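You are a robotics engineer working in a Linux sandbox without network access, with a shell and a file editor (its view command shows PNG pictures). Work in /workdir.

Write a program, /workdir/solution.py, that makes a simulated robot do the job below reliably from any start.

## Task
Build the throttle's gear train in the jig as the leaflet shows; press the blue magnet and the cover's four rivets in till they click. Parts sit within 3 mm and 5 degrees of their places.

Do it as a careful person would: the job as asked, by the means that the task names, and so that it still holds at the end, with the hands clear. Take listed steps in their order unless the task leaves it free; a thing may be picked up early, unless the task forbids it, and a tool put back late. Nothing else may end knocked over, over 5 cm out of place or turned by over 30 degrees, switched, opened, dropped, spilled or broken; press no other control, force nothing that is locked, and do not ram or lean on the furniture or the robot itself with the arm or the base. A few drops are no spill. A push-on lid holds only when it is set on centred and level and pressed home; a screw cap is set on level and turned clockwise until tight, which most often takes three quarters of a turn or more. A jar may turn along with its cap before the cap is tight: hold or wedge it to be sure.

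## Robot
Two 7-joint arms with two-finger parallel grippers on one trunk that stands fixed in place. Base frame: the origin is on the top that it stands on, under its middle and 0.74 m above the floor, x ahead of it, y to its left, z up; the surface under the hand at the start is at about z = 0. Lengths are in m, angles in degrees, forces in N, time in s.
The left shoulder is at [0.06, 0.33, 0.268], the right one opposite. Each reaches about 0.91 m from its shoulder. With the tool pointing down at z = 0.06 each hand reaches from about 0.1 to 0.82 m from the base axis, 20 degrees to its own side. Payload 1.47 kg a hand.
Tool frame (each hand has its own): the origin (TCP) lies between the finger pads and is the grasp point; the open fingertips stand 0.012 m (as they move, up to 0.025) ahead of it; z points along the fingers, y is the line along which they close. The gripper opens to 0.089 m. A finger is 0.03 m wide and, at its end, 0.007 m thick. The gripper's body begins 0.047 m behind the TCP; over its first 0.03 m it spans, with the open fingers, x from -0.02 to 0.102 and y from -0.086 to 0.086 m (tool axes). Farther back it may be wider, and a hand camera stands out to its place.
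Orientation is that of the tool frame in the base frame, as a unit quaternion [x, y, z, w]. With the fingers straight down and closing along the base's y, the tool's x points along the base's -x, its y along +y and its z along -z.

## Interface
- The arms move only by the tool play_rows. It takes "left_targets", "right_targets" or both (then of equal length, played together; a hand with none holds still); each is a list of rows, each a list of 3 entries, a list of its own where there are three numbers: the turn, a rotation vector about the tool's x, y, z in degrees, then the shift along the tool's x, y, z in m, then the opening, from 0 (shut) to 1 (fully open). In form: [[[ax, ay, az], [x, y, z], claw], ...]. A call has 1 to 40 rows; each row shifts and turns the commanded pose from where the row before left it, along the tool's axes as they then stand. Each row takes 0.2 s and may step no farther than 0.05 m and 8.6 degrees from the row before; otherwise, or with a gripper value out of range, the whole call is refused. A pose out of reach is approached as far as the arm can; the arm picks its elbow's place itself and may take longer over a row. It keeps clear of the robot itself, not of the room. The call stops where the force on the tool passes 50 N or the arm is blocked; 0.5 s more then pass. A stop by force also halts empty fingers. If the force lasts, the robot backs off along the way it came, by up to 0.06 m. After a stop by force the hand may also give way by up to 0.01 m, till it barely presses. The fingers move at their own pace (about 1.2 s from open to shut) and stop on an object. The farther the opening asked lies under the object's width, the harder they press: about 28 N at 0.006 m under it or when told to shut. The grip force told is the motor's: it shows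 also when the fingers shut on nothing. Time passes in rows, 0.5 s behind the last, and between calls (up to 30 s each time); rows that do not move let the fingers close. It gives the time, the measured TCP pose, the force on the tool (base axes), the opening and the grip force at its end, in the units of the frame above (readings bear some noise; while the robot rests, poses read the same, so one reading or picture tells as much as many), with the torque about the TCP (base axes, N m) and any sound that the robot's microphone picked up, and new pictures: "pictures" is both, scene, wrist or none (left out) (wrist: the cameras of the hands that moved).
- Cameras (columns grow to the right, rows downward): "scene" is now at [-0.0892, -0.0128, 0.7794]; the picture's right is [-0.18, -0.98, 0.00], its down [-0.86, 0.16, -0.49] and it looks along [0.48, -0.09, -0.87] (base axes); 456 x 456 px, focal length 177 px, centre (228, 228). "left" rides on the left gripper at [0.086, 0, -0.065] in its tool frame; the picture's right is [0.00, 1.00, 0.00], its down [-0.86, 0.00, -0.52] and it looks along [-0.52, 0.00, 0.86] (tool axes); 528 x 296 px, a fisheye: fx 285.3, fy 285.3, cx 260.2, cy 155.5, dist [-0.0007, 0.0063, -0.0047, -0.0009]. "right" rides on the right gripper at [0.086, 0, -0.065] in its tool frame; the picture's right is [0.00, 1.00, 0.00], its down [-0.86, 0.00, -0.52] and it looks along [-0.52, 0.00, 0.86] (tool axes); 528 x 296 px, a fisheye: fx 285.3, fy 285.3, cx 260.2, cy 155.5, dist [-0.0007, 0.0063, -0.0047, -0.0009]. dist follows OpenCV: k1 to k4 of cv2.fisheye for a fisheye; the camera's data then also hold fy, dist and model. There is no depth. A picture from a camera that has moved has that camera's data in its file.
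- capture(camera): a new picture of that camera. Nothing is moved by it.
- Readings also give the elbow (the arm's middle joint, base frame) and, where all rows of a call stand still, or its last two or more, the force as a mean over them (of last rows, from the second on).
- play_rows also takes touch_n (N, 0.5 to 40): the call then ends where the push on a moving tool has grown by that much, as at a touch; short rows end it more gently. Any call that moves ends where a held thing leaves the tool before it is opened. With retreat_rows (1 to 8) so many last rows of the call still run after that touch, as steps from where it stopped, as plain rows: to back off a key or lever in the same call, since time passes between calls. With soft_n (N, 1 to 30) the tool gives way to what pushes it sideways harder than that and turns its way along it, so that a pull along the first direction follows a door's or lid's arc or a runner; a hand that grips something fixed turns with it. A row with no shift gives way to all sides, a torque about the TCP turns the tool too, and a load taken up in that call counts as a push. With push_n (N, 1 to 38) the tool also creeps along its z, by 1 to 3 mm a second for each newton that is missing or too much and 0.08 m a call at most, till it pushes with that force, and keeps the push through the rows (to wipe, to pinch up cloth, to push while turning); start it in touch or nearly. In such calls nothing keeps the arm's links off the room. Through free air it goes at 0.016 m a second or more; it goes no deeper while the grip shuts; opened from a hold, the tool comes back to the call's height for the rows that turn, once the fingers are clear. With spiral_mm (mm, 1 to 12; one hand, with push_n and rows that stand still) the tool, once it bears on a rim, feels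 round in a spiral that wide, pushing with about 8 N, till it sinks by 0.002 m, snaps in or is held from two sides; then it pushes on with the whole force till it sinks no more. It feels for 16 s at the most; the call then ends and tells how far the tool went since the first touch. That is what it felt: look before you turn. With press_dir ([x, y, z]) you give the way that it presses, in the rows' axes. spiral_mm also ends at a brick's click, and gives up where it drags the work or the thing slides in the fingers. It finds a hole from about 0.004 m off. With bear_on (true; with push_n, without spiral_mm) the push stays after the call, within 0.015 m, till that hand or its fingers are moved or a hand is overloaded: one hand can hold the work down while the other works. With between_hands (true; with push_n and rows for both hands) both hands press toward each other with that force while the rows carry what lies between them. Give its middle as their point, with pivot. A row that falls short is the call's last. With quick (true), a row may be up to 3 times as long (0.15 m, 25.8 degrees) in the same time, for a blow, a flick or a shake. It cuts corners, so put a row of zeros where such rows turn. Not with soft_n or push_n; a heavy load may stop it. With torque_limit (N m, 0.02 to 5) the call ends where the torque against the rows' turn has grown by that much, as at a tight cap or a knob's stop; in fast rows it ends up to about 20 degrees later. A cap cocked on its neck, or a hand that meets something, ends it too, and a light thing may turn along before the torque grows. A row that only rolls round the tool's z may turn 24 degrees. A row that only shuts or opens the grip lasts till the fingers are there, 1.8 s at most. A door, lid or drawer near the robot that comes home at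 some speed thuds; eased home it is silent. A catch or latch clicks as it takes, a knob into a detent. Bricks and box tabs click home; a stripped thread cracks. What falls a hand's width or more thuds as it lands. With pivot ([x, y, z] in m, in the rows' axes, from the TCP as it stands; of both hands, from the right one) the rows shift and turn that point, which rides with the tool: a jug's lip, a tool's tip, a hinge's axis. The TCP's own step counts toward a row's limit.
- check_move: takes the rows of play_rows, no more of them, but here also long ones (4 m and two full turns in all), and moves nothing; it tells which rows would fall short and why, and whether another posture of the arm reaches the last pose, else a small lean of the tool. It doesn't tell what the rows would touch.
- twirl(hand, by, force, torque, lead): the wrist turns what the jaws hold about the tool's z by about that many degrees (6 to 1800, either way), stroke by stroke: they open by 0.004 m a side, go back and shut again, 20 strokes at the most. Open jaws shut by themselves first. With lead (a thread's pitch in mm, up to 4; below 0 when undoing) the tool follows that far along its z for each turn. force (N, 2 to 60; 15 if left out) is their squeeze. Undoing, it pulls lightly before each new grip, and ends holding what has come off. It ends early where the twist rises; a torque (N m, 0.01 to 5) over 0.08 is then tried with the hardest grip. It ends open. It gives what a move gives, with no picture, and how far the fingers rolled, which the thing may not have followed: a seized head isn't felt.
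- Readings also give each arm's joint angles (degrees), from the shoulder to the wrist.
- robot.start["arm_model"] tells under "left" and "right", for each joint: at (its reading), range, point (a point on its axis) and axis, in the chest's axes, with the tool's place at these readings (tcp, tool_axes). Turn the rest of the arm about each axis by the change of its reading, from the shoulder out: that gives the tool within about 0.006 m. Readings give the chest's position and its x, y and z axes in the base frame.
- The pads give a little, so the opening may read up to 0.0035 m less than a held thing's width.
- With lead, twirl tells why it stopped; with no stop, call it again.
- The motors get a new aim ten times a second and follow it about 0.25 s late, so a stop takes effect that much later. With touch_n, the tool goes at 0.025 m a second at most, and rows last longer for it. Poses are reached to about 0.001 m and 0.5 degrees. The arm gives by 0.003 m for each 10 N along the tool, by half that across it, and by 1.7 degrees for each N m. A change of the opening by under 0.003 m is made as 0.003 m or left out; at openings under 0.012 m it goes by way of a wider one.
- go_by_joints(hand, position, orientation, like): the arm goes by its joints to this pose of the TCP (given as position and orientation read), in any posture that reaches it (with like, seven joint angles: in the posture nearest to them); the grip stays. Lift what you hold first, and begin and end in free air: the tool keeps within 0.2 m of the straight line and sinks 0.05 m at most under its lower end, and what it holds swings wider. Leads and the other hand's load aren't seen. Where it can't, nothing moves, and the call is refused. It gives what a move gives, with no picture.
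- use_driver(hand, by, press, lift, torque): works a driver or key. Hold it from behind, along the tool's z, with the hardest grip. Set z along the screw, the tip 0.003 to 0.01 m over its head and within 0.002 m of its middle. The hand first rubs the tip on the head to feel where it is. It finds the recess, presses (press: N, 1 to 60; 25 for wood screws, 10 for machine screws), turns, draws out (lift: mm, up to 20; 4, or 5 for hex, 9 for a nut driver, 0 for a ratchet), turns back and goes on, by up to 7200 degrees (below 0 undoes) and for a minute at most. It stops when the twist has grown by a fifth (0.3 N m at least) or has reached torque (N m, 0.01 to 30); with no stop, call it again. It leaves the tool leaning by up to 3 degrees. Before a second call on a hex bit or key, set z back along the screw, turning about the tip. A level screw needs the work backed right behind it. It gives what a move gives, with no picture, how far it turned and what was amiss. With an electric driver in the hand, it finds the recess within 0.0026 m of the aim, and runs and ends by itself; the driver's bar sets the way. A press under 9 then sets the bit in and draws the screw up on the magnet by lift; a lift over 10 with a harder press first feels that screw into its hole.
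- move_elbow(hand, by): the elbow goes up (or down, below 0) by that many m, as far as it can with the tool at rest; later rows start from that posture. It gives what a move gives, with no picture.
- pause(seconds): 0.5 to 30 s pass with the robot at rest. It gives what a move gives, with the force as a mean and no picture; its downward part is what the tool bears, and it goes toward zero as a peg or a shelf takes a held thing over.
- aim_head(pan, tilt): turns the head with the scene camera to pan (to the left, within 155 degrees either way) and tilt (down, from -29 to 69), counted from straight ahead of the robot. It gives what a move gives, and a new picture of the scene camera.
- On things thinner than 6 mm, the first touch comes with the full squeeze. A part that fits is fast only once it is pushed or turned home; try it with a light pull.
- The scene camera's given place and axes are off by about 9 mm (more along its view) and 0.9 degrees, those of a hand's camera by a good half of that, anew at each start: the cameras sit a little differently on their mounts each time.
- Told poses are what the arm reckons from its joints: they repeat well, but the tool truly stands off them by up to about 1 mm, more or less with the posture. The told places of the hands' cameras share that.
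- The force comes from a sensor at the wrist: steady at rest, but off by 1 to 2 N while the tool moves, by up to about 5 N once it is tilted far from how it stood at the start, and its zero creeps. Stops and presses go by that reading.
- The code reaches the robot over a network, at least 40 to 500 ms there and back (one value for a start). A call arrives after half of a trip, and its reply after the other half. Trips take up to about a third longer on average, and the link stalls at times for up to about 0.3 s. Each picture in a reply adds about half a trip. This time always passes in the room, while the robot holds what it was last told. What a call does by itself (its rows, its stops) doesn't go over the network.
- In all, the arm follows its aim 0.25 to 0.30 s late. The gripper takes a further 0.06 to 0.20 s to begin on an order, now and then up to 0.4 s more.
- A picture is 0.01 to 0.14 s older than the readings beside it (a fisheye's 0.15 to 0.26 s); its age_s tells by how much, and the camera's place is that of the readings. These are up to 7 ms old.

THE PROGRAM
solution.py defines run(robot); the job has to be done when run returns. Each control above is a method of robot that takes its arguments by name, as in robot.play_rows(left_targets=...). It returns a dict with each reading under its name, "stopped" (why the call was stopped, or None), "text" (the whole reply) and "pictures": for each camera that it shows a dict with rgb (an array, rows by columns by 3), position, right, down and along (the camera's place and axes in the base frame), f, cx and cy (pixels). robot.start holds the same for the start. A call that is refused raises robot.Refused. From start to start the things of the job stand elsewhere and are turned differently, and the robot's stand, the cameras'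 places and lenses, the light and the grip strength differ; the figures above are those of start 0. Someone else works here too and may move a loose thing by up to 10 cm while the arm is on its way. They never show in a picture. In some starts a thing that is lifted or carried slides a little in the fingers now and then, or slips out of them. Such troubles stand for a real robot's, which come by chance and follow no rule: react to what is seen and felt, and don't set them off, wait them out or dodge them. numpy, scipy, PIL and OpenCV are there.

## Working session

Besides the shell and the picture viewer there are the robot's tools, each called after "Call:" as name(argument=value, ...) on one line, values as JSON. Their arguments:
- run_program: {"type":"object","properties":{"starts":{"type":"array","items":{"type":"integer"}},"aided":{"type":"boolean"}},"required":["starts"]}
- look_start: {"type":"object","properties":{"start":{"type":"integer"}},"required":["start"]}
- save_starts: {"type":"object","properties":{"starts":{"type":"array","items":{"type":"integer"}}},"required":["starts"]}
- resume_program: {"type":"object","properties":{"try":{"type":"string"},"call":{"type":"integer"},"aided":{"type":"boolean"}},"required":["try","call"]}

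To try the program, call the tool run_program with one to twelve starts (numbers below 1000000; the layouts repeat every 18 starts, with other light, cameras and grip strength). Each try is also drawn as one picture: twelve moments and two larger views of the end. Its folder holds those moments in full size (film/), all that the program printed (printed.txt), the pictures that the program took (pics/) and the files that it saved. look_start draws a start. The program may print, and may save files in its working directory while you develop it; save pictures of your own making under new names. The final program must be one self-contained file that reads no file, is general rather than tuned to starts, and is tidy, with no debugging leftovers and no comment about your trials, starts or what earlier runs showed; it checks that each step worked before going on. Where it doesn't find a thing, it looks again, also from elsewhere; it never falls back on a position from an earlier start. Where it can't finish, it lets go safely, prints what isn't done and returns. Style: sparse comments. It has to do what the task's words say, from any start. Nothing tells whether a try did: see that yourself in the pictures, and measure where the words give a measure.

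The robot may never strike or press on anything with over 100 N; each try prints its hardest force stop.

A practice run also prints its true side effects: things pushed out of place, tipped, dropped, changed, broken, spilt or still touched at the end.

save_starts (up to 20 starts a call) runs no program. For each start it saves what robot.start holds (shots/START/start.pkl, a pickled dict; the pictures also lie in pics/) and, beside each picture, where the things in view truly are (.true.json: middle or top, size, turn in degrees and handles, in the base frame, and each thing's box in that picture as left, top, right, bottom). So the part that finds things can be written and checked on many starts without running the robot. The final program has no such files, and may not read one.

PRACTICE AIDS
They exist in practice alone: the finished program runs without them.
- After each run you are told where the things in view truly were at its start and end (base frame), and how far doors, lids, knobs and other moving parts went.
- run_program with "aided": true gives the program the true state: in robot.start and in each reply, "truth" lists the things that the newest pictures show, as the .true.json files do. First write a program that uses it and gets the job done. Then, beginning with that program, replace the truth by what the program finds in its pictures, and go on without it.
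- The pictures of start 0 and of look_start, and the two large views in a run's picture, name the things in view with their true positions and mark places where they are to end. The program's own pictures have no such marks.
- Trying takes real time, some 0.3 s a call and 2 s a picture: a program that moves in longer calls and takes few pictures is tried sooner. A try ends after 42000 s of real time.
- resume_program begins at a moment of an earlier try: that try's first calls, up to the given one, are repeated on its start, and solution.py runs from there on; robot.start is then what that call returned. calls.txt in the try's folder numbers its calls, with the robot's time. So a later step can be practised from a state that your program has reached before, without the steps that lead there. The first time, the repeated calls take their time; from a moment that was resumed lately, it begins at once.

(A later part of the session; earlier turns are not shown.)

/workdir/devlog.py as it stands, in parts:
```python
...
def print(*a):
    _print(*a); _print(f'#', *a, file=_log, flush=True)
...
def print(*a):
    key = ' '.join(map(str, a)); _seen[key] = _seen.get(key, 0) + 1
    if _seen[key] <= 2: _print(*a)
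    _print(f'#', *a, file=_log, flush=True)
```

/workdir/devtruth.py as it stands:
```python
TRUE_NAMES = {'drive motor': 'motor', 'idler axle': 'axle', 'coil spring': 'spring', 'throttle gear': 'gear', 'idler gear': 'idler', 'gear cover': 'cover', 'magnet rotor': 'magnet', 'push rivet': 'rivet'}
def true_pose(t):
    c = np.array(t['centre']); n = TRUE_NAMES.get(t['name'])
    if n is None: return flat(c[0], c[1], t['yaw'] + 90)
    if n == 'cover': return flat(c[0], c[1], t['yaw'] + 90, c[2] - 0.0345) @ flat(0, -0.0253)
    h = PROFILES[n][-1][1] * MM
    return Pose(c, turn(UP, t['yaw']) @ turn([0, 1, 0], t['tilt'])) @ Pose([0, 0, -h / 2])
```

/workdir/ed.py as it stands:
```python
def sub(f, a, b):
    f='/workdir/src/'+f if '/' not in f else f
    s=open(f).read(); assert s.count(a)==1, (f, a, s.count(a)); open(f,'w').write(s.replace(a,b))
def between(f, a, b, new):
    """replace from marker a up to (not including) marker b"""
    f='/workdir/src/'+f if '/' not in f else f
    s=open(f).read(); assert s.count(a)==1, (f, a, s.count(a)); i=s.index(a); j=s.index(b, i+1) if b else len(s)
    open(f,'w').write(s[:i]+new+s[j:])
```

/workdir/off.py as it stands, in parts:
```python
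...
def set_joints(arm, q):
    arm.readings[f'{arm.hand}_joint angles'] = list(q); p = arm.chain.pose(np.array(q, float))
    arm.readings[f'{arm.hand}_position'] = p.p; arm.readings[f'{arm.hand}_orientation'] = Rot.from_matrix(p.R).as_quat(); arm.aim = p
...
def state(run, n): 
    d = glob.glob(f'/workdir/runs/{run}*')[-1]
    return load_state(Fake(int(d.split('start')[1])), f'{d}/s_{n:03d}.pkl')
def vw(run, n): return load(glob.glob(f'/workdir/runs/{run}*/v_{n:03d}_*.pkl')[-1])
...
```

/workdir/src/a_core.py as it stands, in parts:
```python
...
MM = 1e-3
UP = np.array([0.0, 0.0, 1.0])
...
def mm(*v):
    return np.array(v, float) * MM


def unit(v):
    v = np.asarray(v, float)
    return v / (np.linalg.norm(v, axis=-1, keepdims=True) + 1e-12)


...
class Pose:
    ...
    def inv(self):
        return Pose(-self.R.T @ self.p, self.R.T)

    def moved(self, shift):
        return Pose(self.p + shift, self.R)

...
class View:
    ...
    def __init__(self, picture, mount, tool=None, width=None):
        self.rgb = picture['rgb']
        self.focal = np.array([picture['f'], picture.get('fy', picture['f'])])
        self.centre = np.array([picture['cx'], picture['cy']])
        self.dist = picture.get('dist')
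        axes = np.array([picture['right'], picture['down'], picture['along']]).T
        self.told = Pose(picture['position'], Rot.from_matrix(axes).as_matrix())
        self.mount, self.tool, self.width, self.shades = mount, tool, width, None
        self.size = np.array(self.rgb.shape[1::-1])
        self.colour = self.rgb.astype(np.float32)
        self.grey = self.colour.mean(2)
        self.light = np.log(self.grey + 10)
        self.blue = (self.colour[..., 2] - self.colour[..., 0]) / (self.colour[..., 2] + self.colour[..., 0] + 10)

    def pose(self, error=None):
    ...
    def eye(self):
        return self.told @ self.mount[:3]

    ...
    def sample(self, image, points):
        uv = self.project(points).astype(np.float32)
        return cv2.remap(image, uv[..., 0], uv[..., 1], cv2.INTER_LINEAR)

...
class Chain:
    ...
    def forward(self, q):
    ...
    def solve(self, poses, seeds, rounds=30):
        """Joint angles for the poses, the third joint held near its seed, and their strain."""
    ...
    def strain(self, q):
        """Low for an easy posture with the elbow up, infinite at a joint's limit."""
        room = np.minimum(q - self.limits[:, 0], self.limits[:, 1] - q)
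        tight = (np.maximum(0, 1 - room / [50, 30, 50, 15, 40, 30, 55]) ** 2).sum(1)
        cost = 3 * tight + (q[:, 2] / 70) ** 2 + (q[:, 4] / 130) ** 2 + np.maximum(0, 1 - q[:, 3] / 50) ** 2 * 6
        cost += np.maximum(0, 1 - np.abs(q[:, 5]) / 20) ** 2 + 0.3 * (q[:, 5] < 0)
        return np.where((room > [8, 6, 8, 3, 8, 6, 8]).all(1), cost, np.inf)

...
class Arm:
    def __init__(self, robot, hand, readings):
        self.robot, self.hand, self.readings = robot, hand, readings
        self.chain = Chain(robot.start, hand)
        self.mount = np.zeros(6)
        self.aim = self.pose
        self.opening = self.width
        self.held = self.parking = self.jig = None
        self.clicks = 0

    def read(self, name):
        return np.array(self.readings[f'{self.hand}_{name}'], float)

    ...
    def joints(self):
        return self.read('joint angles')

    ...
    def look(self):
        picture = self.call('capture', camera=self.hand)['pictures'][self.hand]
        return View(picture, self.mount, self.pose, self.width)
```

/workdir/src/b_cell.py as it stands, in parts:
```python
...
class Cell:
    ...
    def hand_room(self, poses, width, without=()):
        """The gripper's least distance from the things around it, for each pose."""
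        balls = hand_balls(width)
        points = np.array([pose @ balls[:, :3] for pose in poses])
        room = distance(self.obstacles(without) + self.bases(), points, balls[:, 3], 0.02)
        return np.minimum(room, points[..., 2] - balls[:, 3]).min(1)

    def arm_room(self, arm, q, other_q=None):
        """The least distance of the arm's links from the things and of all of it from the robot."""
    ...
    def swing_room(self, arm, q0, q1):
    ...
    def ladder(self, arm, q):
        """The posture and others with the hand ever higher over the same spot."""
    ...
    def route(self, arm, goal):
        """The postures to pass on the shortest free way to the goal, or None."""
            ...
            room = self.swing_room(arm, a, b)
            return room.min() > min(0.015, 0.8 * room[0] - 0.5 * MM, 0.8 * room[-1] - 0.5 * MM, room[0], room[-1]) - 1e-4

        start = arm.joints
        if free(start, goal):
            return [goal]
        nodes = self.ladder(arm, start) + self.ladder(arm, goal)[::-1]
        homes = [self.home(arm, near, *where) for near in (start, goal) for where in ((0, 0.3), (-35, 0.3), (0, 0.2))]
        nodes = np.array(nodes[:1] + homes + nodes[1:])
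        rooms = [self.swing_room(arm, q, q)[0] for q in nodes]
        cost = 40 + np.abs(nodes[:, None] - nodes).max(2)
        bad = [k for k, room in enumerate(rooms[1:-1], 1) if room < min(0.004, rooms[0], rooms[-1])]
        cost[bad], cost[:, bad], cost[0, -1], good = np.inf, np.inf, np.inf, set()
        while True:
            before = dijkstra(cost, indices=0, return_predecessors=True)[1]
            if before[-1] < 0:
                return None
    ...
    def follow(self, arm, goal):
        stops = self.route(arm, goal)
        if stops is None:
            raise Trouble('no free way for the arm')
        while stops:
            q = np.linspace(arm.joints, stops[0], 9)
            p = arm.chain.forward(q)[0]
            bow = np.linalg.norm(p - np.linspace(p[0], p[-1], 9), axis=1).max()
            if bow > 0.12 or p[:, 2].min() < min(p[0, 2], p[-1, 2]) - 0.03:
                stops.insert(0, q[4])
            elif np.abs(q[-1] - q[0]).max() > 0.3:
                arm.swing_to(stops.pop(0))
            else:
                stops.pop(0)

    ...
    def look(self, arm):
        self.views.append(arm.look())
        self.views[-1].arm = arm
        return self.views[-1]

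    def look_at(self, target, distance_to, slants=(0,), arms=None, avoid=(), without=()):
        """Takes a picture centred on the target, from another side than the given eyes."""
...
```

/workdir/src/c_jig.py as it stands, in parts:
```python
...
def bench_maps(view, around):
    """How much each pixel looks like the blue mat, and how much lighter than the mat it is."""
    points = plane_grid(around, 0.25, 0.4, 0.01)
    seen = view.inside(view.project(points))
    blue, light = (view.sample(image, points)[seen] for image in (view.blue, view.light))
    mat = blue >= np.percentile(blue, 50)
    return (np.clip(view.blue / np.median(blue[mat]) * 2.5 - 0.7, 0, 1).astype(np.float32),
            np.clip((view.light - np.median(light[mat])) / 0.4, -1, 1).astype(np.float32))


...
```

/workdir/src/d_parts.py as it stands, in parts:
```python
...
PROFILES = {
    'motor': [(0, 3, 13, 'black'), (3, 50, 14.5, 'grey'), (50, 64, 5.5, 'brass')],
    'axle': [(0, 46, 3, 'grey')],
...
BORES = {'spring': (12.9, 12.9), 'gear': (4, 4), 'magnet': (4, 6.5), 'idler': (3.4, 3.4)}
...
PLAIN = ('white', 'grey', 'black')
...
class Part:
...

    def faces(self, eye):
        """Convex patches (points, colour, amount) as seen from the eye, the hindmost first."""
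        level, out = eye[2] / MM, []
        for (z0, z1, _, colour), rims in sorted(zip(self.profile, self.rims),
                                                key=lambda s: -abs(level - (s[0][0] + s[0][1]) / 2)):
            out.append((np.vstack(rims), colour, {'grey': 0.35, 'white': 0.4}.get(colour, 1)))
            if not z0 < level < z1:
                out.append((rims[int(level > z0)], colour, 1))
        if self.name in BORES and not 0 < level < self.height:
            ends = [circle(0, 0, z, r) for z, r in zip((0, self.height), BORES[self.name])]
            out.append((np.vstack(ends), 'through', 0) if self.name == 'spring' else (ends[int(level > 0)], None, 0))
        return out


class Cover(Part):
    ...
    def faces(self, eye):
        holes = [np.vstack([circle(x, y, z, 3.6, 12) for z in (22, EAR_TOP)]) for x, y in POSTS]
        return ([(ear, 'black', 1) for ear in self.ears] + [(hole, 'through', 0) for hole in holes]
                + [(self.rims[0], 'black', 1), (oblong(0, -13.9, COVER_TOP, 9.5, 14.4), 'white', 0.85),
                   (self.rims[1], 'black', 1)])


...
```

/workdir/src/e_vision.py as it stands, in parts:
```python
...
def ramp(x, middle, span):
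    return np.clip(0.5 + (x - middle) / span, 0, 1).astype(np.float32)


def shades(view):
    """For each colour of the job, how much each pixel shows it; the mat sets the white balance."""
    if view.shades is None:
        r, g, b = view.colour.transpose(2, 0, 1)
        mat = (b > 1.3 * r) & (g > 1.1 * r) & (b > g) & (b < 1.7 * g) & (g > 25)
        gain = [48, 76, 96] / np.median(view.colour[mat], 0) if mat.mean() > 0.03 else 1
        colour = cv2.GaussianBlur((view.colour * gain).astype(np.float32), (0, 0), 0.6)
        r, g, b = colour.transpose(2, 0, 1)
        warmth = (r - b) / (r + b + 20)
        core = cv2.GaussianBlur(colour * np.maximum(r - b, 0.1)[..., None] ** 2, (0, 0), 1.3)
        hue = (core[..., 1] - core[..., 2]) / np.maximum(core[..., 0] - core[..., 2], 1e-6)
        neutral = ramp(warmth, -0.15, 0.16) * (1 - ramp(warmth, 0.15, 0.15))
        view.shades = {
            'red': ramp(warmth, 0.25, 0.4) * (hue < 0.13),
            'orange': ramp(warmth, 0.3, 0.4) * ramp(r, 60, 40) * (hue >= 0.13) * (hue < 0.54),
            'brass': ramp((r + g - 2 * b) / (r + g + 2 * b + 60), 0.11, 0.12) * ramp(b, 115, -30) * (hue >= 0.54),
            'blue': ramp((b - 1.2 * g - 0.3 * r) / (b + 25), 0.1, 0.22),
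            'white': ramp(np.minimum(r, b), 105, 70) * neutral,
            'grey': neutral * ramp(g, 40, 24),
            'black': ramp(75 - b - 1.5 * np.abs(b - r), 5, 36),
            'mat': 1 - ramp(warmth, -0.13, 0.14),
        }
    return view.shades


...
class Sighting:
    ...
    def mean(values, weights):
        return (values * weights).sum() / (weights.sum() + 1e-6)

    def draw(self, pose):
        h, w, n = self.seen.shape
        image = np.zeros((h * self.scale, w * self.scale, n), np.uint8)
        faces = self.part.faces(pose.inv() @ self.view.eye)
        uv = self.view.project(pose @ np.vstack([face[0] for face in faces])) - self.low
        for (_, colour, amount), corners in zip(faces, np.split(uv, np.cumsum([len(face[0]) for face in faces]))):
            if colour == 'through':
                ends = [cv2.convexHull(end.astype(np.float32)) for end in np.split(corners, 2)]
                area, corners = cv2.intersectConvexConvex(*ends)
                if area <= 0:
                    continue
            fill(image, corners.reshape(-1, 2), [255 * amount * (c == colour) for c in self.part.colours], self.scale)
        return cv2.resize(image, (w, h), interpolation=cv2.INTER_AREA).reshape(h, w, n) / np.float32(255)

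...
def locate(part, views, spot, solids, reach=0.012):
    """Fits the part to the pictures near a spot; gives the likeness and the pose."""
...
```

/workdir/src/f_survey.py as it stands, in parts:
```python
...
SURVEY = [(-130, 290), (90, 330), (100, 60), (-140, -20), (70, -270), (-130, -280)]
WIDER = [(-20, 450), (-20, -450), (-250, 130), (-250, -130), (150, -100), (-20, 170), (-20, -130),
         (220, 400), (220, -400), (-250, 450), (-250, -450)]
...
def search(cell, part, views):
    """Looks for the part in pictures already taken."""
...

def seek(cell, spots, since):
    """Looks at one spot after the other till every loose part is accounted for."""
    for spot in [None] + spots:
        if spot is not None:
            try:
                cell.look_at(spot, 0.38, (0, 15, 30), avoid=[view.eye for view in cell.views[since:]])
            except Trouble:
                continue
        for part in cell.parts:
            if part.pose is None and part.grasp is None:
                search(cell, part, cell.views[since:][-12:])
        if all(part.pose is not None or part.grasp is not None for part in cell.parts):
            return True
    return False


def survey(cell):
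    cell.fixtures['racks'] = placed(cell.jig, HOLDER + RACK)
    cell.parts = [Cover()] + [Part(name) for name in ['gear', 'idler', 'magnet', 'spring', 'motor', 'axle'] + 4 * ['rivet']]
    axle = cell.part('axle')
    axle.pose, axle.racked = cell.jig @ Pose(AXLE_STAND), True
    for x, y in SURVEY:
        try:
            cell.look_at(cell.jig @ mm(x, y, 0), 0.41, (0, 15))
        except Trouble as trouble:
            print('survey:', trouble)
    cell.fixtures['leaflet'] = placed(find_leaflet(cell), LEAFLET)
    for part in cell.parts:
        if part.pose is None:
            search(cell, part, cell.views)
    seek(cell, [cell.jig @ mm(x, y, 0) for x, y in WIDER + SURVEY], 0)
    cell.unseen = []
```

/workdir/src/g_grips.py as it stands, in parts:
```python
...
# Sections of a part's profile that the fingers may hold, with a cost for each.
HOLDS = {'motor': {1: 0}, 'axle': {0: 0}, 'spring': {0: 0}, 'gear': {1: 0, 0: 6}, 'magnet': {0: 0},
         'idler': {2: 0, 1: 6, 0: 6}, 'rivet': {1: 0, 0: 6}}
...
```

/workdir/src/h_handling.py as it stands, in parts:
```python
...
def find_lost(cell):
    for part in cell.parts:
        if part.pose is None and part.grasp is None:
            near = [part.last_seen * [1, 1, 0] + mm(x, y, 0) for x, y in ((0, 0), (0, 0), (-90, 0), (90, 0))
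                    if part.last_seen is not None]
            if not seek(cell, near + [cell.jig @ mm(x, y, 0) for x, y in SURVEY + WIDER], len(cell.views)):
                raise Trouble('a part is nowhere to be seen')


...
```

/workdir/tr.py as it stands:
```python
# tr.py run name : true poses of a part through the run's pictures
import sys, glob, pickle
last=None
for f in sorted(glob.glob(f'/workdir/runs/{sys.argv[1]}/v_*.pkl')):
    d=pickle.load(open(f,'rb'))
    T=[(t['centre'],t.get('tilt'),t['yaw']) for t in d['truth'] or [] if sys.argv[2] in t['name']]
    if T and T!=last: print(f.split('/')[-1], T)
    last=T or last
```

View /workdir/v/m.png

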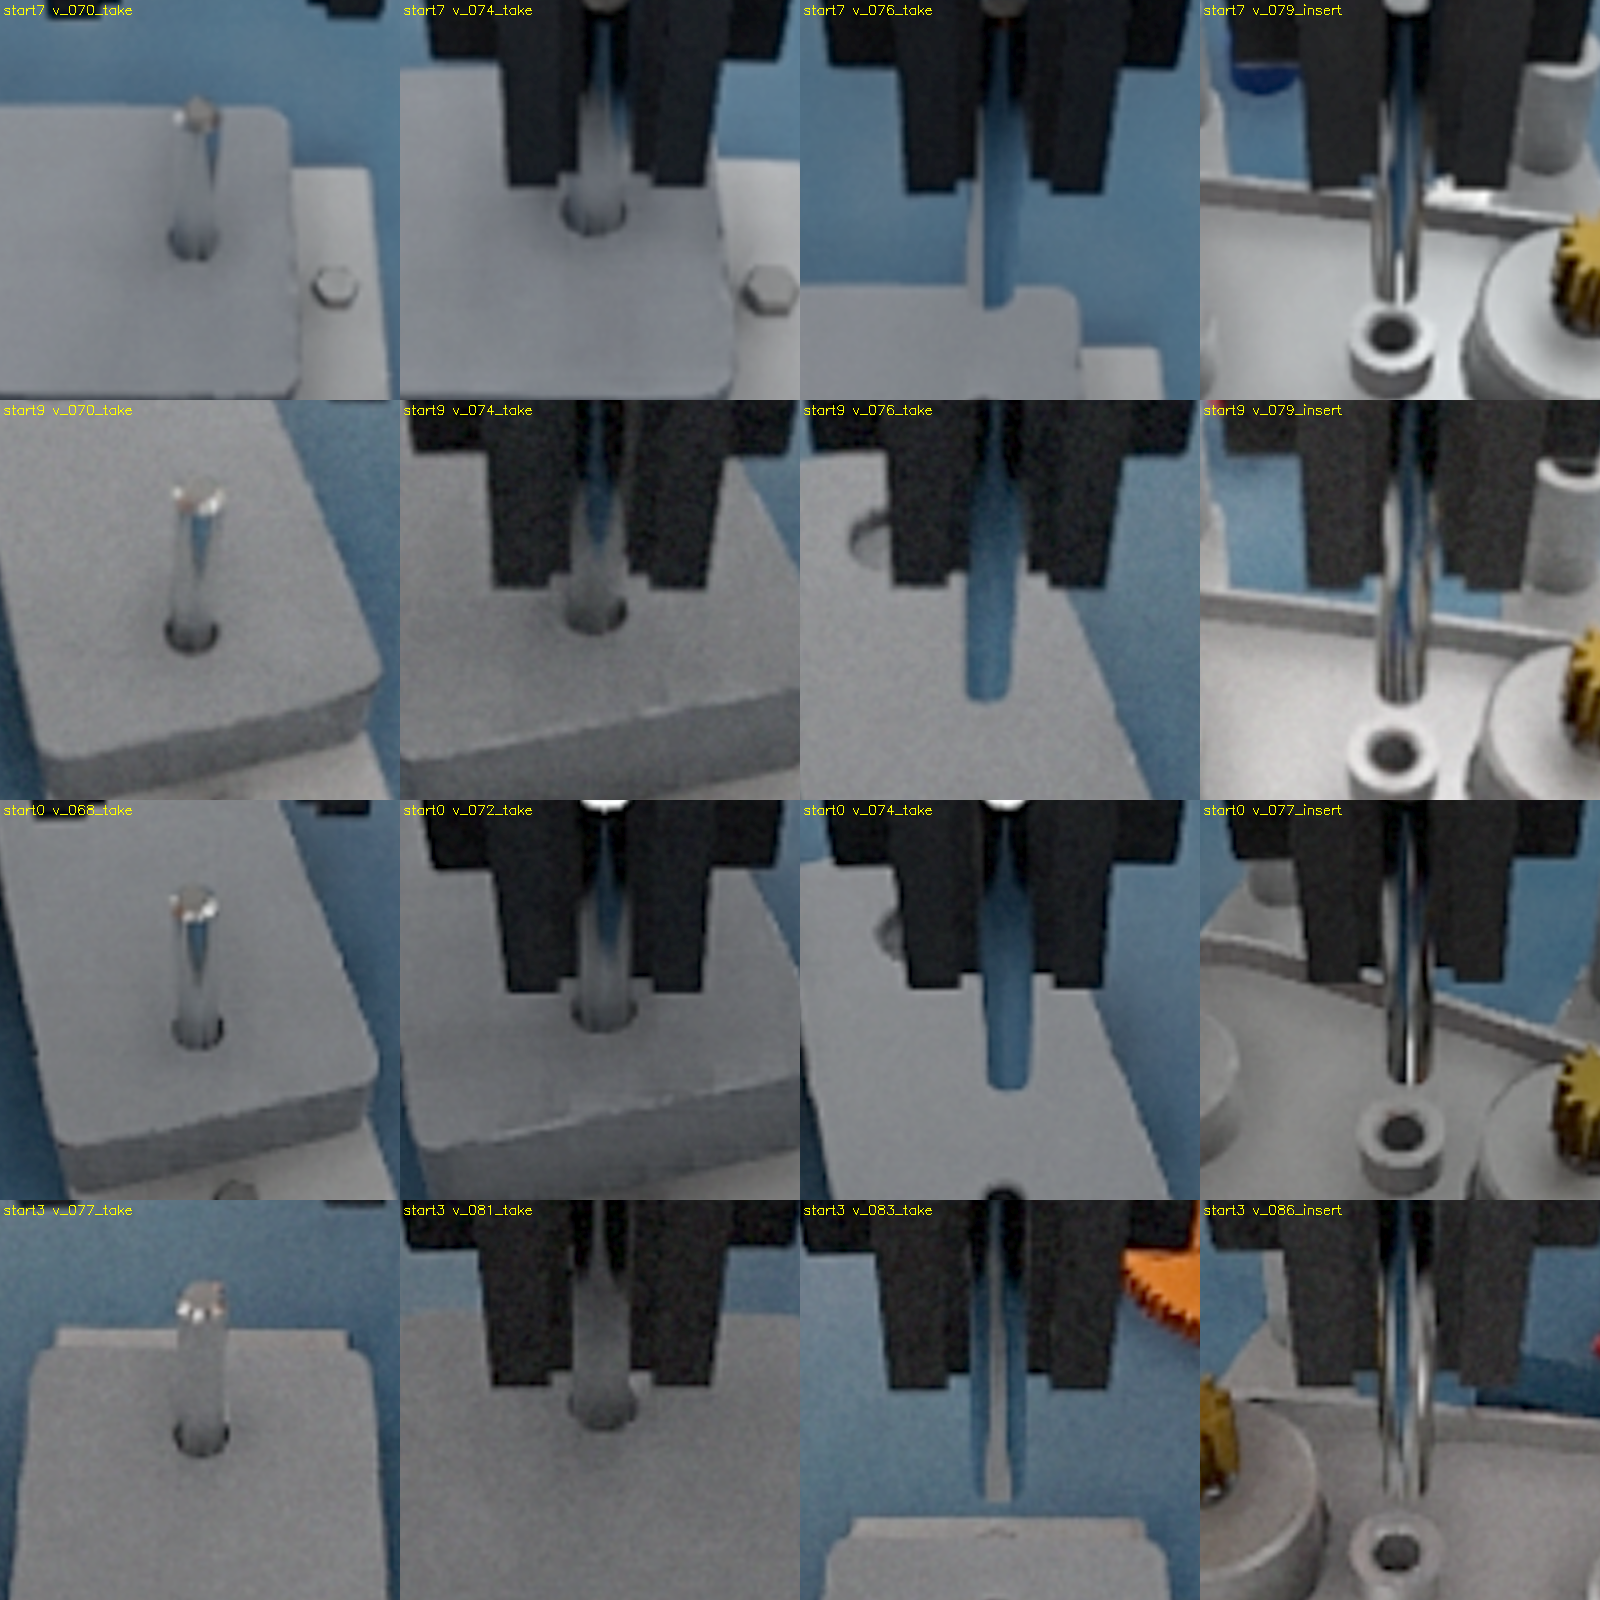

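```bash
cd /workdir && f=runs/023_start7/log.txt; grep -n "no free way" $f | head -2; grep -v "held\| look<" $f | awk '$1>=180 && $1<=190 || $1>=312 && $1<=323 || $1>=334 && $1<=345' | cut -c1-200; grep REFUSED $f | head -5 | cut -c1-300; echo; f=runs/023_start16/log.txt;  n=$(grep -n "STATE.*idler" $f | head -1 | cut -d: -f1); tail -n +$n $f | grep -v " look<" | cut -c1-220 | head -70;  python3 tr.py 023_start16 "idler gear"
```

```text
254:# idler: no free way for the arm
447:# looking: no free way for the arm
180 t478.0 c114 r1403 r line<settle<take<fetch 1  p [186.6, 9.4, 79.5] F [0.4, 0.5, 0.3] w 26.0 g 0.0  
181 t481.0 c114 r1404 r line<take<fetch<fit_part 9 {'touch_n': 6} p [186.4, 9.9, 44.1] F [0.0, 0.4, 0.5] w 26.0 g 0.1  
182 t483.0 c114 r1406 r grip<take<fetch<fit_part 1  p [186.2, 9.9, 44.0] F [0.3, 0.3, 0.7] w 14.5 g 21.1  
184 t486.0 c114 r1409 r line<take<fetch<fit_part 5  p [186.0, 9.8, 89.2] F [0.4, 0.5, -0.4] w 14.5 g 21.3  
186 t489.6 c115 r1413 r line<recover<fit_part<run 5  p [186.6, 9.5, 134.1] F [0.2, 0.2, 0.0] w 14.5 g 21.3  
187 t492.4 c115 r1415 r swing_to<follow<travel<carry   p [390.2, 0.2, 179.1] F [0.4, 0.3, 0.2] w 14.5 g 21.5 J[  33    3   13  122   -1   55 -104] 
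188 t494.1 c115 r1417 r swing_to<follow<travel<carry   p [389.1, -0.0, 88.6] F [0.1, -0.2, -0.3] w 14.5 g 21.2 J[  43   11    2  128    0   40 -105] 
190 t496.6 c115 r1419 r line<settle<lay<fit_part 2  p [389.9, -0.1, 58.9] F [0.4, 0.6, -0.1] w 14.5 g 21.7  
312 t850.5 c183 r2043 r swing_to<follow<park<travel   p [416.1, -348.8, 274.4] F [0.5, 0.0, 0.1] w 0.0 g 23.0 J[ -4 -24   1 132   0  71 -26] 
313 t853.1 c183 r2044 r swing_to<follow<park<travel   p [194.8, -564.0, 347.6] F [0.4, 0.5, -0.2] w 0.0 g 22.8 J[-58 -40  -1 132  -1  89   1] 
314 t857.3 c184 r2047 l swing_to<follow<travel<look_at   p [392.5, 252.3, 247.4] F [0.3, 0.1, 0.1] w 24.8 g 0.0 J[  0 -40  13 152  10  52   2] 
315 t860.0 c184 r2049 l swing_to<follow<travel<look_at   p [166.3, -2.3, 167.1] F [0.6, 0.1, 0.1] w 24.8 g 0.1 J[ 56 -39  28 172  22  15   3] 
316 t861.7 c184 r2050 l swing_to<follow<travel<look_at   p [166.8, -2.7, 101.9] F [0.2, 0.0, 0.2] w 24.8 g 0.0 J[ 52 -21  32 176  14  -6  10] 
317 t863.9 c184 r2051 l swing_to<swing_to<follow<travel   p [169.7, -1.2, 89.6] F [0.2, 0.1, 0.3] w 24.8 g 0.1 J[ 45 -17  38 176  13 -11  10] 
318 t868.7 c184 r2055 l swing_to<follow<travel<look_at   p [166.8, -2.6, 102.3] F [0.2, 0.1, 0.2] w 24.8 g 0.1 J[ 57 -17   3 166 -84  -1  84] 
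319 t870.9 c184 r2056 l swing_to<follow<travel<look_at   p [166.5, -2.9, 77.2] F [0.2, 0.0, 0.3] w 24.8 g 0.0 J[  64   -8   -1  158 -119    1  121] 
321 t876.4 c187 r2062 l line<recover<fit_part<run 5  p [166.0, -2.1, 122.1] F [0.6, 0.0, 0.1] w 24.8 g 0.0  
322 t879.0 c187 r2064 l swing_to<follow<travel<look_at   p [166.5, -2.6, 77.2] F [0.3, 0.2, 0.3] w 24.8 g 0.2 J[  64   -9   -1  158 -119    2  120] 
334 t913.7 c198 r2096 l swing_to<follow<travel<look_at   p [166.2, -3.6, 77.2] F [0.4, -0.2, 0.3] w 24.8 g 0.1 J[  64   -8   -2  158 -119    2  121] 
336 t919.4 c200 r2103 l line<recover<fit_part<run 5  p [166.5, -3.1, 122.3] F [0.4, 0.0, 0.0] w 24.8 g 0.1  
337 t922.2 c200 r2104 l swing_to<follow<travel<look_at   p [166.7, -3.5, 77.4] F [0.4, 0.1, 0.3] w 24.8 g 0.1 J[  63   -9   -1  158 -118    2  120] 
339 t927.2 c201 r2109 l swing_to<follow<park<travel   p [167.1, -3.3, 132.3] F [0.5, -0.1, 0.0] w 24.8 g 0.1 J[ 70 -27  -5 172 -48   7  52] 
340 t928.9 c201 r2110 l swing_to<follow<park<travel   p [166.7, -3.8, 168.0] F [0.2, 0.2, 0.0] w 24.8 g 0.0 J[ 75 -36  -5 171 -31  17  38] 
341 t931.6 c201 r2111 l swing_to<follow<park<travel   p [403.0, 335.2, 251.3] F [0.4, 0.0, 0.2] w 24.8 g 0.1 J[  7 -39  -2 152 -15  53  18] 
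342 t934.3 c201 r2113 l swing_to<follow<park<travel   p [194.5, 563.7, 347.9] F [0.3, 0.1, 0.1] w 24.8 g 0.0 J[-58 -41  -1 132  -1  89   1] 
343 t938.2 c202 r2115 r swing_to<follow<travel<look_at   p [348.2, -299.7, 344.3] F [0.4, -0.3, -0.2] w 0.0 g 23.4 J[-18 -41  19 131   8  86 -49] 
344 t940.5 c202 r2117 r swing_to<follow<travel<look_at   p [173.3, -30.7, 306.1] F [0.3, -0.1, 0.2] w 0.0 g 22.6 J[  19  -43   41  131   17   83 -100] 
345 t942.9 c202 r2118 r swing_to<follow<travel<look_at   p [174.1, -31.2, 86.4] F [0.7, 0.3, -0.1] w 0.0 g 23.0 J[ 31 -17  45 156   5  38 -80] 
REFUSED go_by_joints it found no way there; nothing moved [-1.152485848615663, -18.81021863411902, 0.19998554651872952, 134.12999573537962, -56.19938834607373, 21.079380764712226, 31.396657203999474]
REFUSED go_by_joints it found no way there; nothing moved [-1.7262429243078314, -10.955109317059511, 0.2999927732593648, 137.1149978676898, -84.29969417303687, -11.560309617643888, 47.09832860199974]
REFUSED go_by_joints it found no way there; nothing moved [-1.152485848615663, -18.81021863411902, 0.19998554651872952, 134.12999573537962, -56.19938834607373, 21.079380764712226, 31.396657203999474]
REFUSED go_by_joints it found no way there; nothing moved [33.92767369245152, -13.091174817293668, 47.65534923000814, 175.54466089068725, 7.929508989162883, -15.581968854465503, 15.12836492359176]
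REFUSED go_by_joints it found no way there; nothing moved [33.92767369245152, -13.091174817293668, 47.65534923000814, 175.54466089068725, 7.929508989162883, -15.581968854465503, 15.12836492359176]

# STATE 165 idler
166 t439.9 c109 r1363 l swing_to<follow<travel<look_at   p [244.5, -12.2, 138.1] F [0.4, -0.7, -0.8] w 0.0 g 23.0 J[ 28 -16  45 151 -32  36  99] 
167 t441.7 c109 r1364 l swing_to<follow<travel<look_at   p [244.6, -12.9, 83.2] F [-0.1, -0.6, -0.6] w 0.0 g 22.7 J[ 26  -3  46 150 -54  34 119] 
169 t447.9 c109 r1368 l swing_to<follow<travel<look_at   p [271.9, -20.2, 93.1] F [0.3, -0.4, -0.7] w 0.0 g 22.5 J[ 22   2  40 140 -16  40 -76] 
# inspect idler 0.98 err [-1.   0.5 -0.5] tilt 0/0 yaw 6/-86.0
# relay idler 0 left (40, 2) 10.2 (array([0.48, 0.18, 0.  ]), np.float64(1.1))
171 t454.6 c112 r1376 l grip<take<lay_anew<fetch 1  p [271.8, -20.0, 93.0] F [0.3, -0.6, -0.8] w 51.6 g 0.0  
172 t456.6 c112 r1377 l swing_to<follow<travel<take   p [283.7, -11.9, 139.8] F [0.3, -0.7, -0.8] w 51.6 g 0.0 J[ 25 -10  43 146 -36  39 -78] 
173 t458.4 c112 r1378 l swing_to<follow<travel<take   p [283.2, -13.2, 84.8] F [-0.2, -0.6, -0.5] w 51.6 g 0.0 J[ 22   2  45 145 -55  38 -61] 
# hover idler 0.94 0.37 [0. 0. 0.] err [-1.   0.5 -0.5] tilt 0/0 yaw 6/-86.0
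175 t460.6 c112 r1380 l line<settle<take<lay_anew 1  p [284.0, -12.6, 74.4] F [0.1, -0.6, -0.4] w 51.6 g 0.0  
176 t463.5 c112 r1382 l line<take<lay_anew<fetch 9 {'touch_n': 6} p [284.2, -12.5, 39.7] F [0.1, -0.9, -0.7] w 51.6 g 0.0  
177 t465.5 c112 r1383 l grip<take<lay_anew<fetch 1  p [284.1, -12.5, 39.6] F [-0.2, -0.7, -0.4] w 41.2 g 22.8  
# held v_178_take idler 0.6 0.23 [-4.7  0.  -0. ] 0.1 TRUE [-1.1 -0.7  0. ] tilt 0/0
179 t468.8 c112 r1386 l line<take<lay_anew<fetch 5  p [283.7, -12.9, 84.1] F [0.2, -0.7, -0.8] w 41.2 g 22.6  
# held v_180_take idler 0.81 0.2 [0.8 0.  0. ] 0.0 TRUE [-0.4 -0.3  0.2] tilt 0/0
# idler: no free way for the arm
181 t472.3 c113 r1390 l line<recover<fit_part<run 5  p [283.5, -12.7, 130.1] F [0.0, -0.8, -0.9] w 41.2 g 23.3  
# STATE 181 idler
182 t476.5 c114 r1394 l swing_to<follow<travel<carry   p [210.1, 119.7, 224.1] F [0.2, -0.3, -0.3] w 40.4 g 27.3 J[ 36 -23   1 140  18  87  33] 
183 t478.5 c114 r1395 l swing_to<follow<travel<carry   p [209.9, 119.8, 84.3] F [0.1, -0.5, -0.6] w 40.4 g 26.7 J[ 37  -7   3 152  22  62  24] 
# held v_184_lay idler 0.51 0.91 [ 6.7 -0.5  0.1] 2.9 TRUE [ 3.1  0.7 -2.7] tilt 110/0
185 t480.7 c114 r1398 l line<settle<lay<fit_part 1  p [210.1, 119.5, 54.1] F [0.2, -0.1, -0.7] w 40.4 g 27.2  
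186 t483.3 c114 r1400 l line<lay<fit_part<run 9 {'touch_n': 4} p [209.7, 120.1, 45.3] F [0.1, -0.6, 0.2] w 40.4 g 26.8  stopped in row 7 (left hand): the force on the tool changed by as much as was asked; the commanded p
187 t484.9 c114 r1401 l grip<let_go<lay<fit_part 1  p [209.7, 120.1, 45.3] F [0.2, -0.6, -0.2] w 45.2 g 0.1  
188 t487.2 c114 r1402 l line<let_go<lay<fit_part 5  p [209.6, 120.2, 90.3] F [0.3, -0.6, -0.4] w 45.2 g 0.1  
189 t489.1 c114 r1403 l swing_to<follow<travel<look_at   p [209.1, 120.6, 115.5] F [0.5, -0.6, -0.4] w 45.2 g 0.1 J[ 36 -12   4 150  20  68  27] 
190 t493.2 c114 r1405 l swing_to<follow<travel<look_at   p [222.3, 126.8, 99.3] F [-0.2, -0.4, -0.6] w 45.2 g 0.0 J[  45  -28   -1  166   14   46 -116] 
192 t498.8 c114 r1409 l swing_to<follow<travel<look_at   p [223.9, 120.2, 98.5] F [0.0, -0.6, -0.5] w 45.2 g 0.1 J[ 46 -23   1 162  10  48  41] 
# inspect idler 0.9 err [1.6 0.3 0.2] tilt 147/145 yaw -13/94.0
194 t531.6 c139 r1455 l swing_to<follow<travel<look_at   p [213.2, 18.4, 86.5] F [0.2, -0.7, -0.6] w 45.2 g 0.0 J[ 26 -15  45 157   0  30  69] 
196 t536.1 c139 r1459 l swing_to<follow<travel<look_at   p [227.1, 4.8, 86.1] F [0.1, -0.9, -0.7] w 45.2 g 0.2 J[ 26   0  39 142  -5  46 -22] 
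# inspect rivet 0.96 err [ 0.5  0.2 -0. ] tilt 90/90 yaw 174/-6.0
# relay rivet 90 left (14, 6) 6.4 (array([0.47, 0.19, 0.01]), np.float64(5.6))
198 t551.1 c149 r1478 l grip<take<lay_anew<fetch 1  p [226.8, 4.4, 86.5] F [0.3, -0.8, -0.4] w 26.4 g 0.0  
199 t554.6 c149 r1480 l swing_to<follow<travel<take   p [208.2, 20.7, 72.8] F [0.1, -0.7, -0.4] w 26.4 g 0.1 J[  23   -9   43  154   11   34 -129] 
# hover rivet 0.97 1.0 [ 0.91 -0.43  0.  ] err [ 1.4 -0.2 -0. ] tilt 90/90 yaw 174/-6.0
201 t556.8 c149 r1482 l line<settle<take<lay_anew 1  p [209.1, 21.2, 63.0] F [0.0, -0.7, -0.7] w 26.4 g 0.0  
202 t559.7 c149 r1483 l line<take<lay_anew<fetch 9 {'touch_n': 6} p [208.5, 20.3, 28.3] F [-0.1, -0.6, -0.4] w 26.4 g 0.1  
203 t561.6 c149 r1484 l grip<take<lay_anew<fetch 1  p [209.4, 20.5, 28.3] F [0.2, -0.9, -0.5] w 14.0 g 17.2  
# held v_204_take rivet 0.97 0.63 [-0.9  0.2  0.3] 0.3 TRUE [ 1.4  0.2 -0. ] tilt 90/90
205 t564.8 c149 r1488 l line<take<lay_anew<fetch 5  p [208.7, 20.4, 72.6] F [0.5, -0.7, -0.5] w 14.0 g 17.7  
# held v_206_take rivet 0.98 0.63 [-1.8 -0.   0.1] 0.1 TRUE [1.7 0.2 0.3] tilt 90/90
207 t569.8 c150 r1494 l swing_to<follow<travel<carry   p [305.9, 157.7, 347.7] F [-0.2, -0.9, -0.7] w 14.0 g 17.5 J[  36  -34    0  128    0   86 -115] 
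208 t573.3 c150 r1497 l swing_to<follow<travel<carry   p [496.1, 171.0, 72.7] F [-0.1, -0.9, -0.5] w 14.0 g 16.4 J[ 22  13  -2 129   1  38 -10] 
# held v_209_lay rivet 0.95 0.66 [ 0.7 -0.3  0.4] 0.3 TRUE [ 2.7 -0.4 -0.7] tilt 90/90
210 t575.8 c150 r1499 l line<settle<lay<lay_anew 2  p [496.0, 170.8, 43.1] F [0.0, -0.7, -0.1] w 14.0 g 16.7  
211 t579.0 c150 r1502 l line<lay<lay_anew<fetch 9 {'touch_n': 4} p [496.1, 170.7, 27.7] F [0.0, -0.7, -0.2] w 14.0 g 16.6  stopped in row 9 (left hand): the force on the tool changed by as much as was asked; the commande
212 t581.0 c150 r1503 l grip<let_go<lay<lay_anew 1  p [496.1, 170.6, 27.7] F [-0.1, -0.7, -0.5] w 18.8 g 0.1  
213 t583.2 c150 r1504 l line<let_go<lay<lay_anew 5  p [495.4, 170.7, 72.6] F [-0.1, -0.7, -0.7] w 18.8 g 0.0  
# STATE 213 idler
214 t585.4 c151 r1506 l swing_to<follow<travel<look_at   p [495.4, 170.6, 97.9] F [0.3, -0.8, -0.7] w 18.8 g 0.1 J[ 22  10  -2 128   0  42 -10] 
215 t588.6 c151 r1507 l swing_to<follow<travel<look_at   p [197.0, 125.9, 94.6] F [0.3, -0.6, -0.7] w 18.8 g 0.1 J[  49  -32    0  170   15   45 -112] 
217 t594.3 c151 r1511 l swing_to<follow<travel<look_at   p [200.0, 119.5, 94.2] F [0.1, -1.0, -0.4] w 18.8 g 0.1 J[ 50 -26   2 165  11  47  44] 
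# inspect idler 0.93 err [1.5 0.2 0.2] tilt 147/145 yaw -13/94.0
v_003_calibrate_hand.pkl [([0.285, -0.013, 0.014], 0, -86.0)]
v_180_take.pkl [([0.284, -0.013, 0.058], 0, -86.0)]
v_184_lay.pkl [([0.214, 0.119, 0.059], 110, 89.0)]
v_191_inspect.pkl [([0.184, 0.119, 0.015], 145, 94.0)]
```

```bash
cd /workdir && ls runs/023_start7/s_* runs/023_start16/s_* | tr '\n' ' '; cat > t8.py <<'E'
from off import *
cell=state('023_start7',321)
L,R=cell.arms['left'],cell.arms['right']
set_joints(L,[64,-8,-1,158,-119,1,121]); set_joints(R,R.parking); L.readings['left_gripper_width']=0.0248
print(L.chain.limits.T)
def why(arm,a,b):
    q=np.linspace(a,b,int(np.abs(b-a).max()/3)+3)
    poses=[Pose(p,R) for p,R in zip(*arm.chain.forward(q)[:2])]
    print('   hand',np.round(cell.hand_room(poses,arm.width)/MM).astype(int),'\n   arm ',np.round(cell.arm_room(arm,q)/MM).astype(int), '\n   all ', np.round(cell.swing_room(arm,a,b)/MM).astype(int))
lad=cell.ladder(L,L.joints)
for a,b in zip(lad,lad[1:]): print(b); why(L,a,b)
print(cell.route(L,L.parking), L.chain.strain(L.joints[None]))
print('idler 16')
cell=state('023_start16',181)
L,R=cell.arms['left'],cell.arms['right']
q,_=L.chain.solve([L.aim.moved(-UP*0.045)],[[22,2,45,145,-55,38,-61]])
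set_joints(L,q[0]); set_joints(R,R.parking); L.readings['left_gripper_width']=0.0412
print(L.joints, cell.jig.p, cell.jig.inv()@np.array([.285,-.013,0]))
lad=cell.ladder(L,L.joints)
for a,b in zip(lad,lad[1:]): print(b); why(L,a,b)
E
python3 t8.py
```

```text
runs/023_start16/s_036.pkl runs/023_start16/s_064.pkl runs/023_start16/s_085.pkl runs/023_start16/s_108.pkl runs/023_start16/s_132.pkl runs/023_start16/s_165.pkl runs/023_start16/s_181.pkl runs/023_start16/s_213.pkl runs/023_start7/s_036.pkl runs/023_start7/s_062.pkl runs/023_start7/s_087.pkl runs/023_start7/s_110.pkl runs/023_start7/s_134.pkl runs/023_start7/s_171.pkl runs/023_start7/s_186.pkl runs/023_start7/s_215.pkl runs/023_start7/s_237.pkl runs/023_start7/s_278.pkl runs/023_start7/s_311.pkl runs/023_start7/s_321.pkl runs/023_start7/s_324.pkl runs/023_start7/s_327.pkl runs/023_start7/s_330.pkl runs/023_start7/s_333.pkl runs/023_start7/s_336.pkl runs/023_start7/s_369.pkl [[-175. -116. -175.   -3. -175.  -95. -175.]
 [ 175.  118.  175.  181.  175.  178.  175.]]
[ 61.19 -16.49  -0.56 166.03 -82.97  -0.3   82.92]
   hand [19 19 19 19 20 20 20 20 20 20 20 20 20 20 20] 
   arm  [50 50 50 50 50 50 50 50 50 50 50 50 50 47 44] 
   all  [19 19 19 19 20 20 20 20 20 20 20 20 20 20 20]
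None [1.74]
idler 16
[ 21.75   2.31  45.   144.88 -54.98  37.99 -61.17] [ 0.36 -0.    0.  ] [-0.08 -0.01  0.  ]
[ 22.14  -3.64  45.03 145.44 -45.98  37.84 -69.07]
   hand [2 5 7 7 7] 
   arm  [50 50 50 50 50] 
   all  [ 2  1 -2 -2  0]
[ 22.61 -10.07  44.99 145.34 -35.91  39.1  -78.22]
   hand [ 7  7 10 14 19 20] 
   arm  [50 50 50 50 50 50] 
   all  [ 0 -1 -1  1  7 13]
[ 22.92 -16.39  44.77 144.09 -26.27  42.22 -87.47]
   hand [20 20 20 20 20 20] 
   arm  [50 50 50 50 50 50] 
   all  [13 15 19 20 20 20]
[ 22.56 -23.25  44.16 140.5  -16.85  48.42 -97.63]
   hand [20 20 20 20 20 20] 
   arm  [50 48 45 43 40 37] 
   all  [20 20 20 20 20 20]
[  20.28  -29.57   42.94  131.48   -9.31   59.67 -108.37]
   hand [20 20 20 20 20 20] 
   arm  [37 36 34 31 28 25] 
   all  [20 20 20 20 20 20]
```

```bash
cd /workdir && python3 - <<'E'
from ed import *
# memory
sub('b_cell.py','''        self.views.append(arm.look())
        self.views[-1].arm = arm
        return self.views[-1]''','''        self.views = self.views[-15:] + [arm.look()]
        return self.views[-1]''')
between('f_survey.py','def seek(','def survey(','''def seek(cell, spots):
    """Looks at one spot after the other till every loose part is accounted for."""
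    for spot in spots:
        missing = [part for part in cell.parts if part.pose is None and part.grasp is None]
        if not missing:
            break
        try:
            cell.look_at(spot, 0.38, (0, 15, 30), avoid=[view.eye for view in cell.views])
        except Trouble:
            continue
        for part in missing:
            search(cell, part, cell.views)
    return all(part.pose is not None or part.grasp is not None for part in cell.parts)


''')
sub('f_survey.py','WIDER + SURVEY], 0)','WIDER + SURVEY])')
sub('h_handling.py','''            if not seek(cell, near + [cell.jig @ mm(x, y, 0) for x, y in SURVEY + WIDER], len(cell.views)):''','''            cell.views = []
            if not seek(cell, near + [cell.jig @ mm(x, y, 0) for x, y in SURVEY + WIDER]):''')
sub('a_core.py','''        self.colour = self.rgb.astype(np.float32)
        self.grey = self.colour.mean(2)
        self.light = np.log(self.grey + 10)
        self.blue = (self.colour[..., 2] - self.colour[..., 0]) / (self.colour[..., 2] + self.colour[..., 0] + 10)
''','''        self.grey = self.rgb.mean(2, dtype=np.float32)
        self.light = np.log(self.grey + 10)
''')
sub('c_jig.py','''    blue, light = (view.sample(image, points)[seen] for image in (view.blue, view.light))
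''','''    r, _, b = view.rgb.astype(np.float32).transpose(2, 0, 1)
    blueness = (b - r) / (b + r + 10)
    blue, light = (view.sample(image, points)[seen] for image in (blueness, view.light))
''')
sub('c_jig.py','np.clip(view.blue / np','np.clip(blueness / np')
sub('e_vision.py','r, g, b = view.colour.transpose(2, 0, 1)','r, g, b = view.rgb.astype(np.float32).transpose(2, 0, 1)')
sub('e_vision.py','np.median(view.colour[mat], 0)','np.median(view.rgb[mat], 0)')
sub('e_vision.py','(view.colour * gain)','(view.rgb * gain)')
sub('e_vision.py','''            'mat': 1 - ramp(warmth, -0.13, 0.14),''','''            'mat': 1 - ramp(warmth, -0.13, 0.14),''')
# motor model, lit sides
sub('d_parts.py',"""[(0, 3, 13, 'black'), (3, 50, 14.5, 'grey'), (50, 64, 5.5, 'brass')]""","""[(0, 2, 14.5, 'grey'), (2, 7, 14.5, 'black'), (7, 50, 14.5, 'grey'), (50, 64, 5.5, 'brass')]""")
sub('g_grips.py',"'motor': {1: 0}","'motor': {2: 0}")
between('d_parts.py','''    def faces(self, eye):
        """Convex''','''        if self.name in BORES''','''    def faces(self, eye, up):
        """Convex patches (points, colour, amount) as seen from the eye, the hindmost first."""
        level, out = eye[2] / MM, []
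        outward, sight = unit(self.rims[0][0] * [1, 1, 0]), unit(eye - self.middle)
        lit = (outward @ sight > 0) & ((2 * (outward @ sight)[:, None] * outward - sight) @ up > -0.25)
        for (z0, z1, _, colour), rims in sorted(zip(self.profile, self.rims),
                                                key=lambda s: -abs(level - (s[0][0] + s[0][1]) / 2)):
            out.append((np.vstack(rims), colour, {'grey': 0.35, 'white': 0.4}.get(colour, 1)))
            if colour in PLAIN and lit.sum() > 1:
                out.append((np.vstack([rim[lit] for rim in rims]), colour, 1))
            if not z0 < level < z1:
                out.append((rims[int(level > z0)], colour, 1))
''')
s=open('src/d_parts.py').read().replace('def faces(self, eye):','def faces(self, eye, up):'); open('src/d_parts.py','w').write(s)
sub('e_vision.py','self.part.faces(pose.inv() @ self.view.eye)','self.part.faces(pose.inv() @ self.view.eye, pose.R[2])')
# singularity, trail
sub('a_core.py','cost += np.maximum(0, 1 - np.abs(q[:, 5]) / 20) ** 2 + 0.3 * (q[:, 5] < 0)','cost += 5 * np.maximum(0, 1 - np.abs(q[:, 5]) / 25) ** 2 + 0.6 * (q[:, 5] < 0)')
sub('a_core.py','self.clicks = 0','self.clicks, self.trail = 0, []')
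sub('b_cell.py','nodes = np.array(nodes[:1] + homes + nodes[1:])','nodes = np.array(nodes[:1] + homes + arm.trail + nodes[1:])')
sub('b_cell.py','''        while stops:
''','''        arm.trail = arm.trail[-4:] + [arm.joints] + stops
        while stops:
''')
E
grep -n "view.arm\|\.arm\b" src/*.py | grep -v "plan.arm\|self.arm" ; cat > t8.py <<'E'
from off import *
cell=state('023_start8',50)
part=cell.part('motor')
vs=[vw('023_start8',n) for n in (53,57,59)]
solids=cell.solids([part])
print(search(cell,part,vs[:1]), part.pose@part.middle/MM, part.pose.axis)
sc,pose=locate(part,vs[1:],part.pose@part.middle,solids); print(sc,pose@part.middle/MM,pose.axis)
E
python3 t8.py; cat t3.py | head -40
```

```text
True [158.12 246.37  14.5 ] [-0.88 -0.48  0.  ]
0.8413822 [156.77 246.37  14.5 ] [-0.86 -0.51  0.  ]
from off import *
import time
ims = []
for run in RUNS:
    cal, views = dataset(run, '*close'); cell = true_cell(run, cal)
    for p in sorted(cell.parts, key=lambda p: p.name):
        vs = [v for v in views if norm(v.project(p.c) - v.centre) < 25]
        if not vs or p.name == 'axle' or (sys.argv[1:] and p.name not in sys.argv): continue
        t0 = time.time()
        score, pose = locate(p, vs[:2], p.c + mm(4, -3, 0), cell.solids([p]))
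        c = pose @ (p.middle if p.profile else mm(0, 25.3, 34.5))
        ax = pose.axis if p.profile else -pose.R[:, 1]
        print(run[-3:], f'{p.name:7}', len(vs), vs[0].hand[0], f'{score:.3f}', (c - p.c)*1e3, f'tilt {angle(pose.axis, UP):.0f}/{p.t["tilt"]} yaw {(heading(ax) - p.t["yaw"] + 180) % 360 - 180:.1f} {time.time()-t0:.1f}s')
        h = 95 if p.name == 'cover' else 60 if p.name in ('gear', 'motor', 'idler') else 36
        ims.append(zoom(vs[-1], p.c, h, 80/h, [pose @ p.outline()], gamma=0.7))
grid(ims, 10)
```

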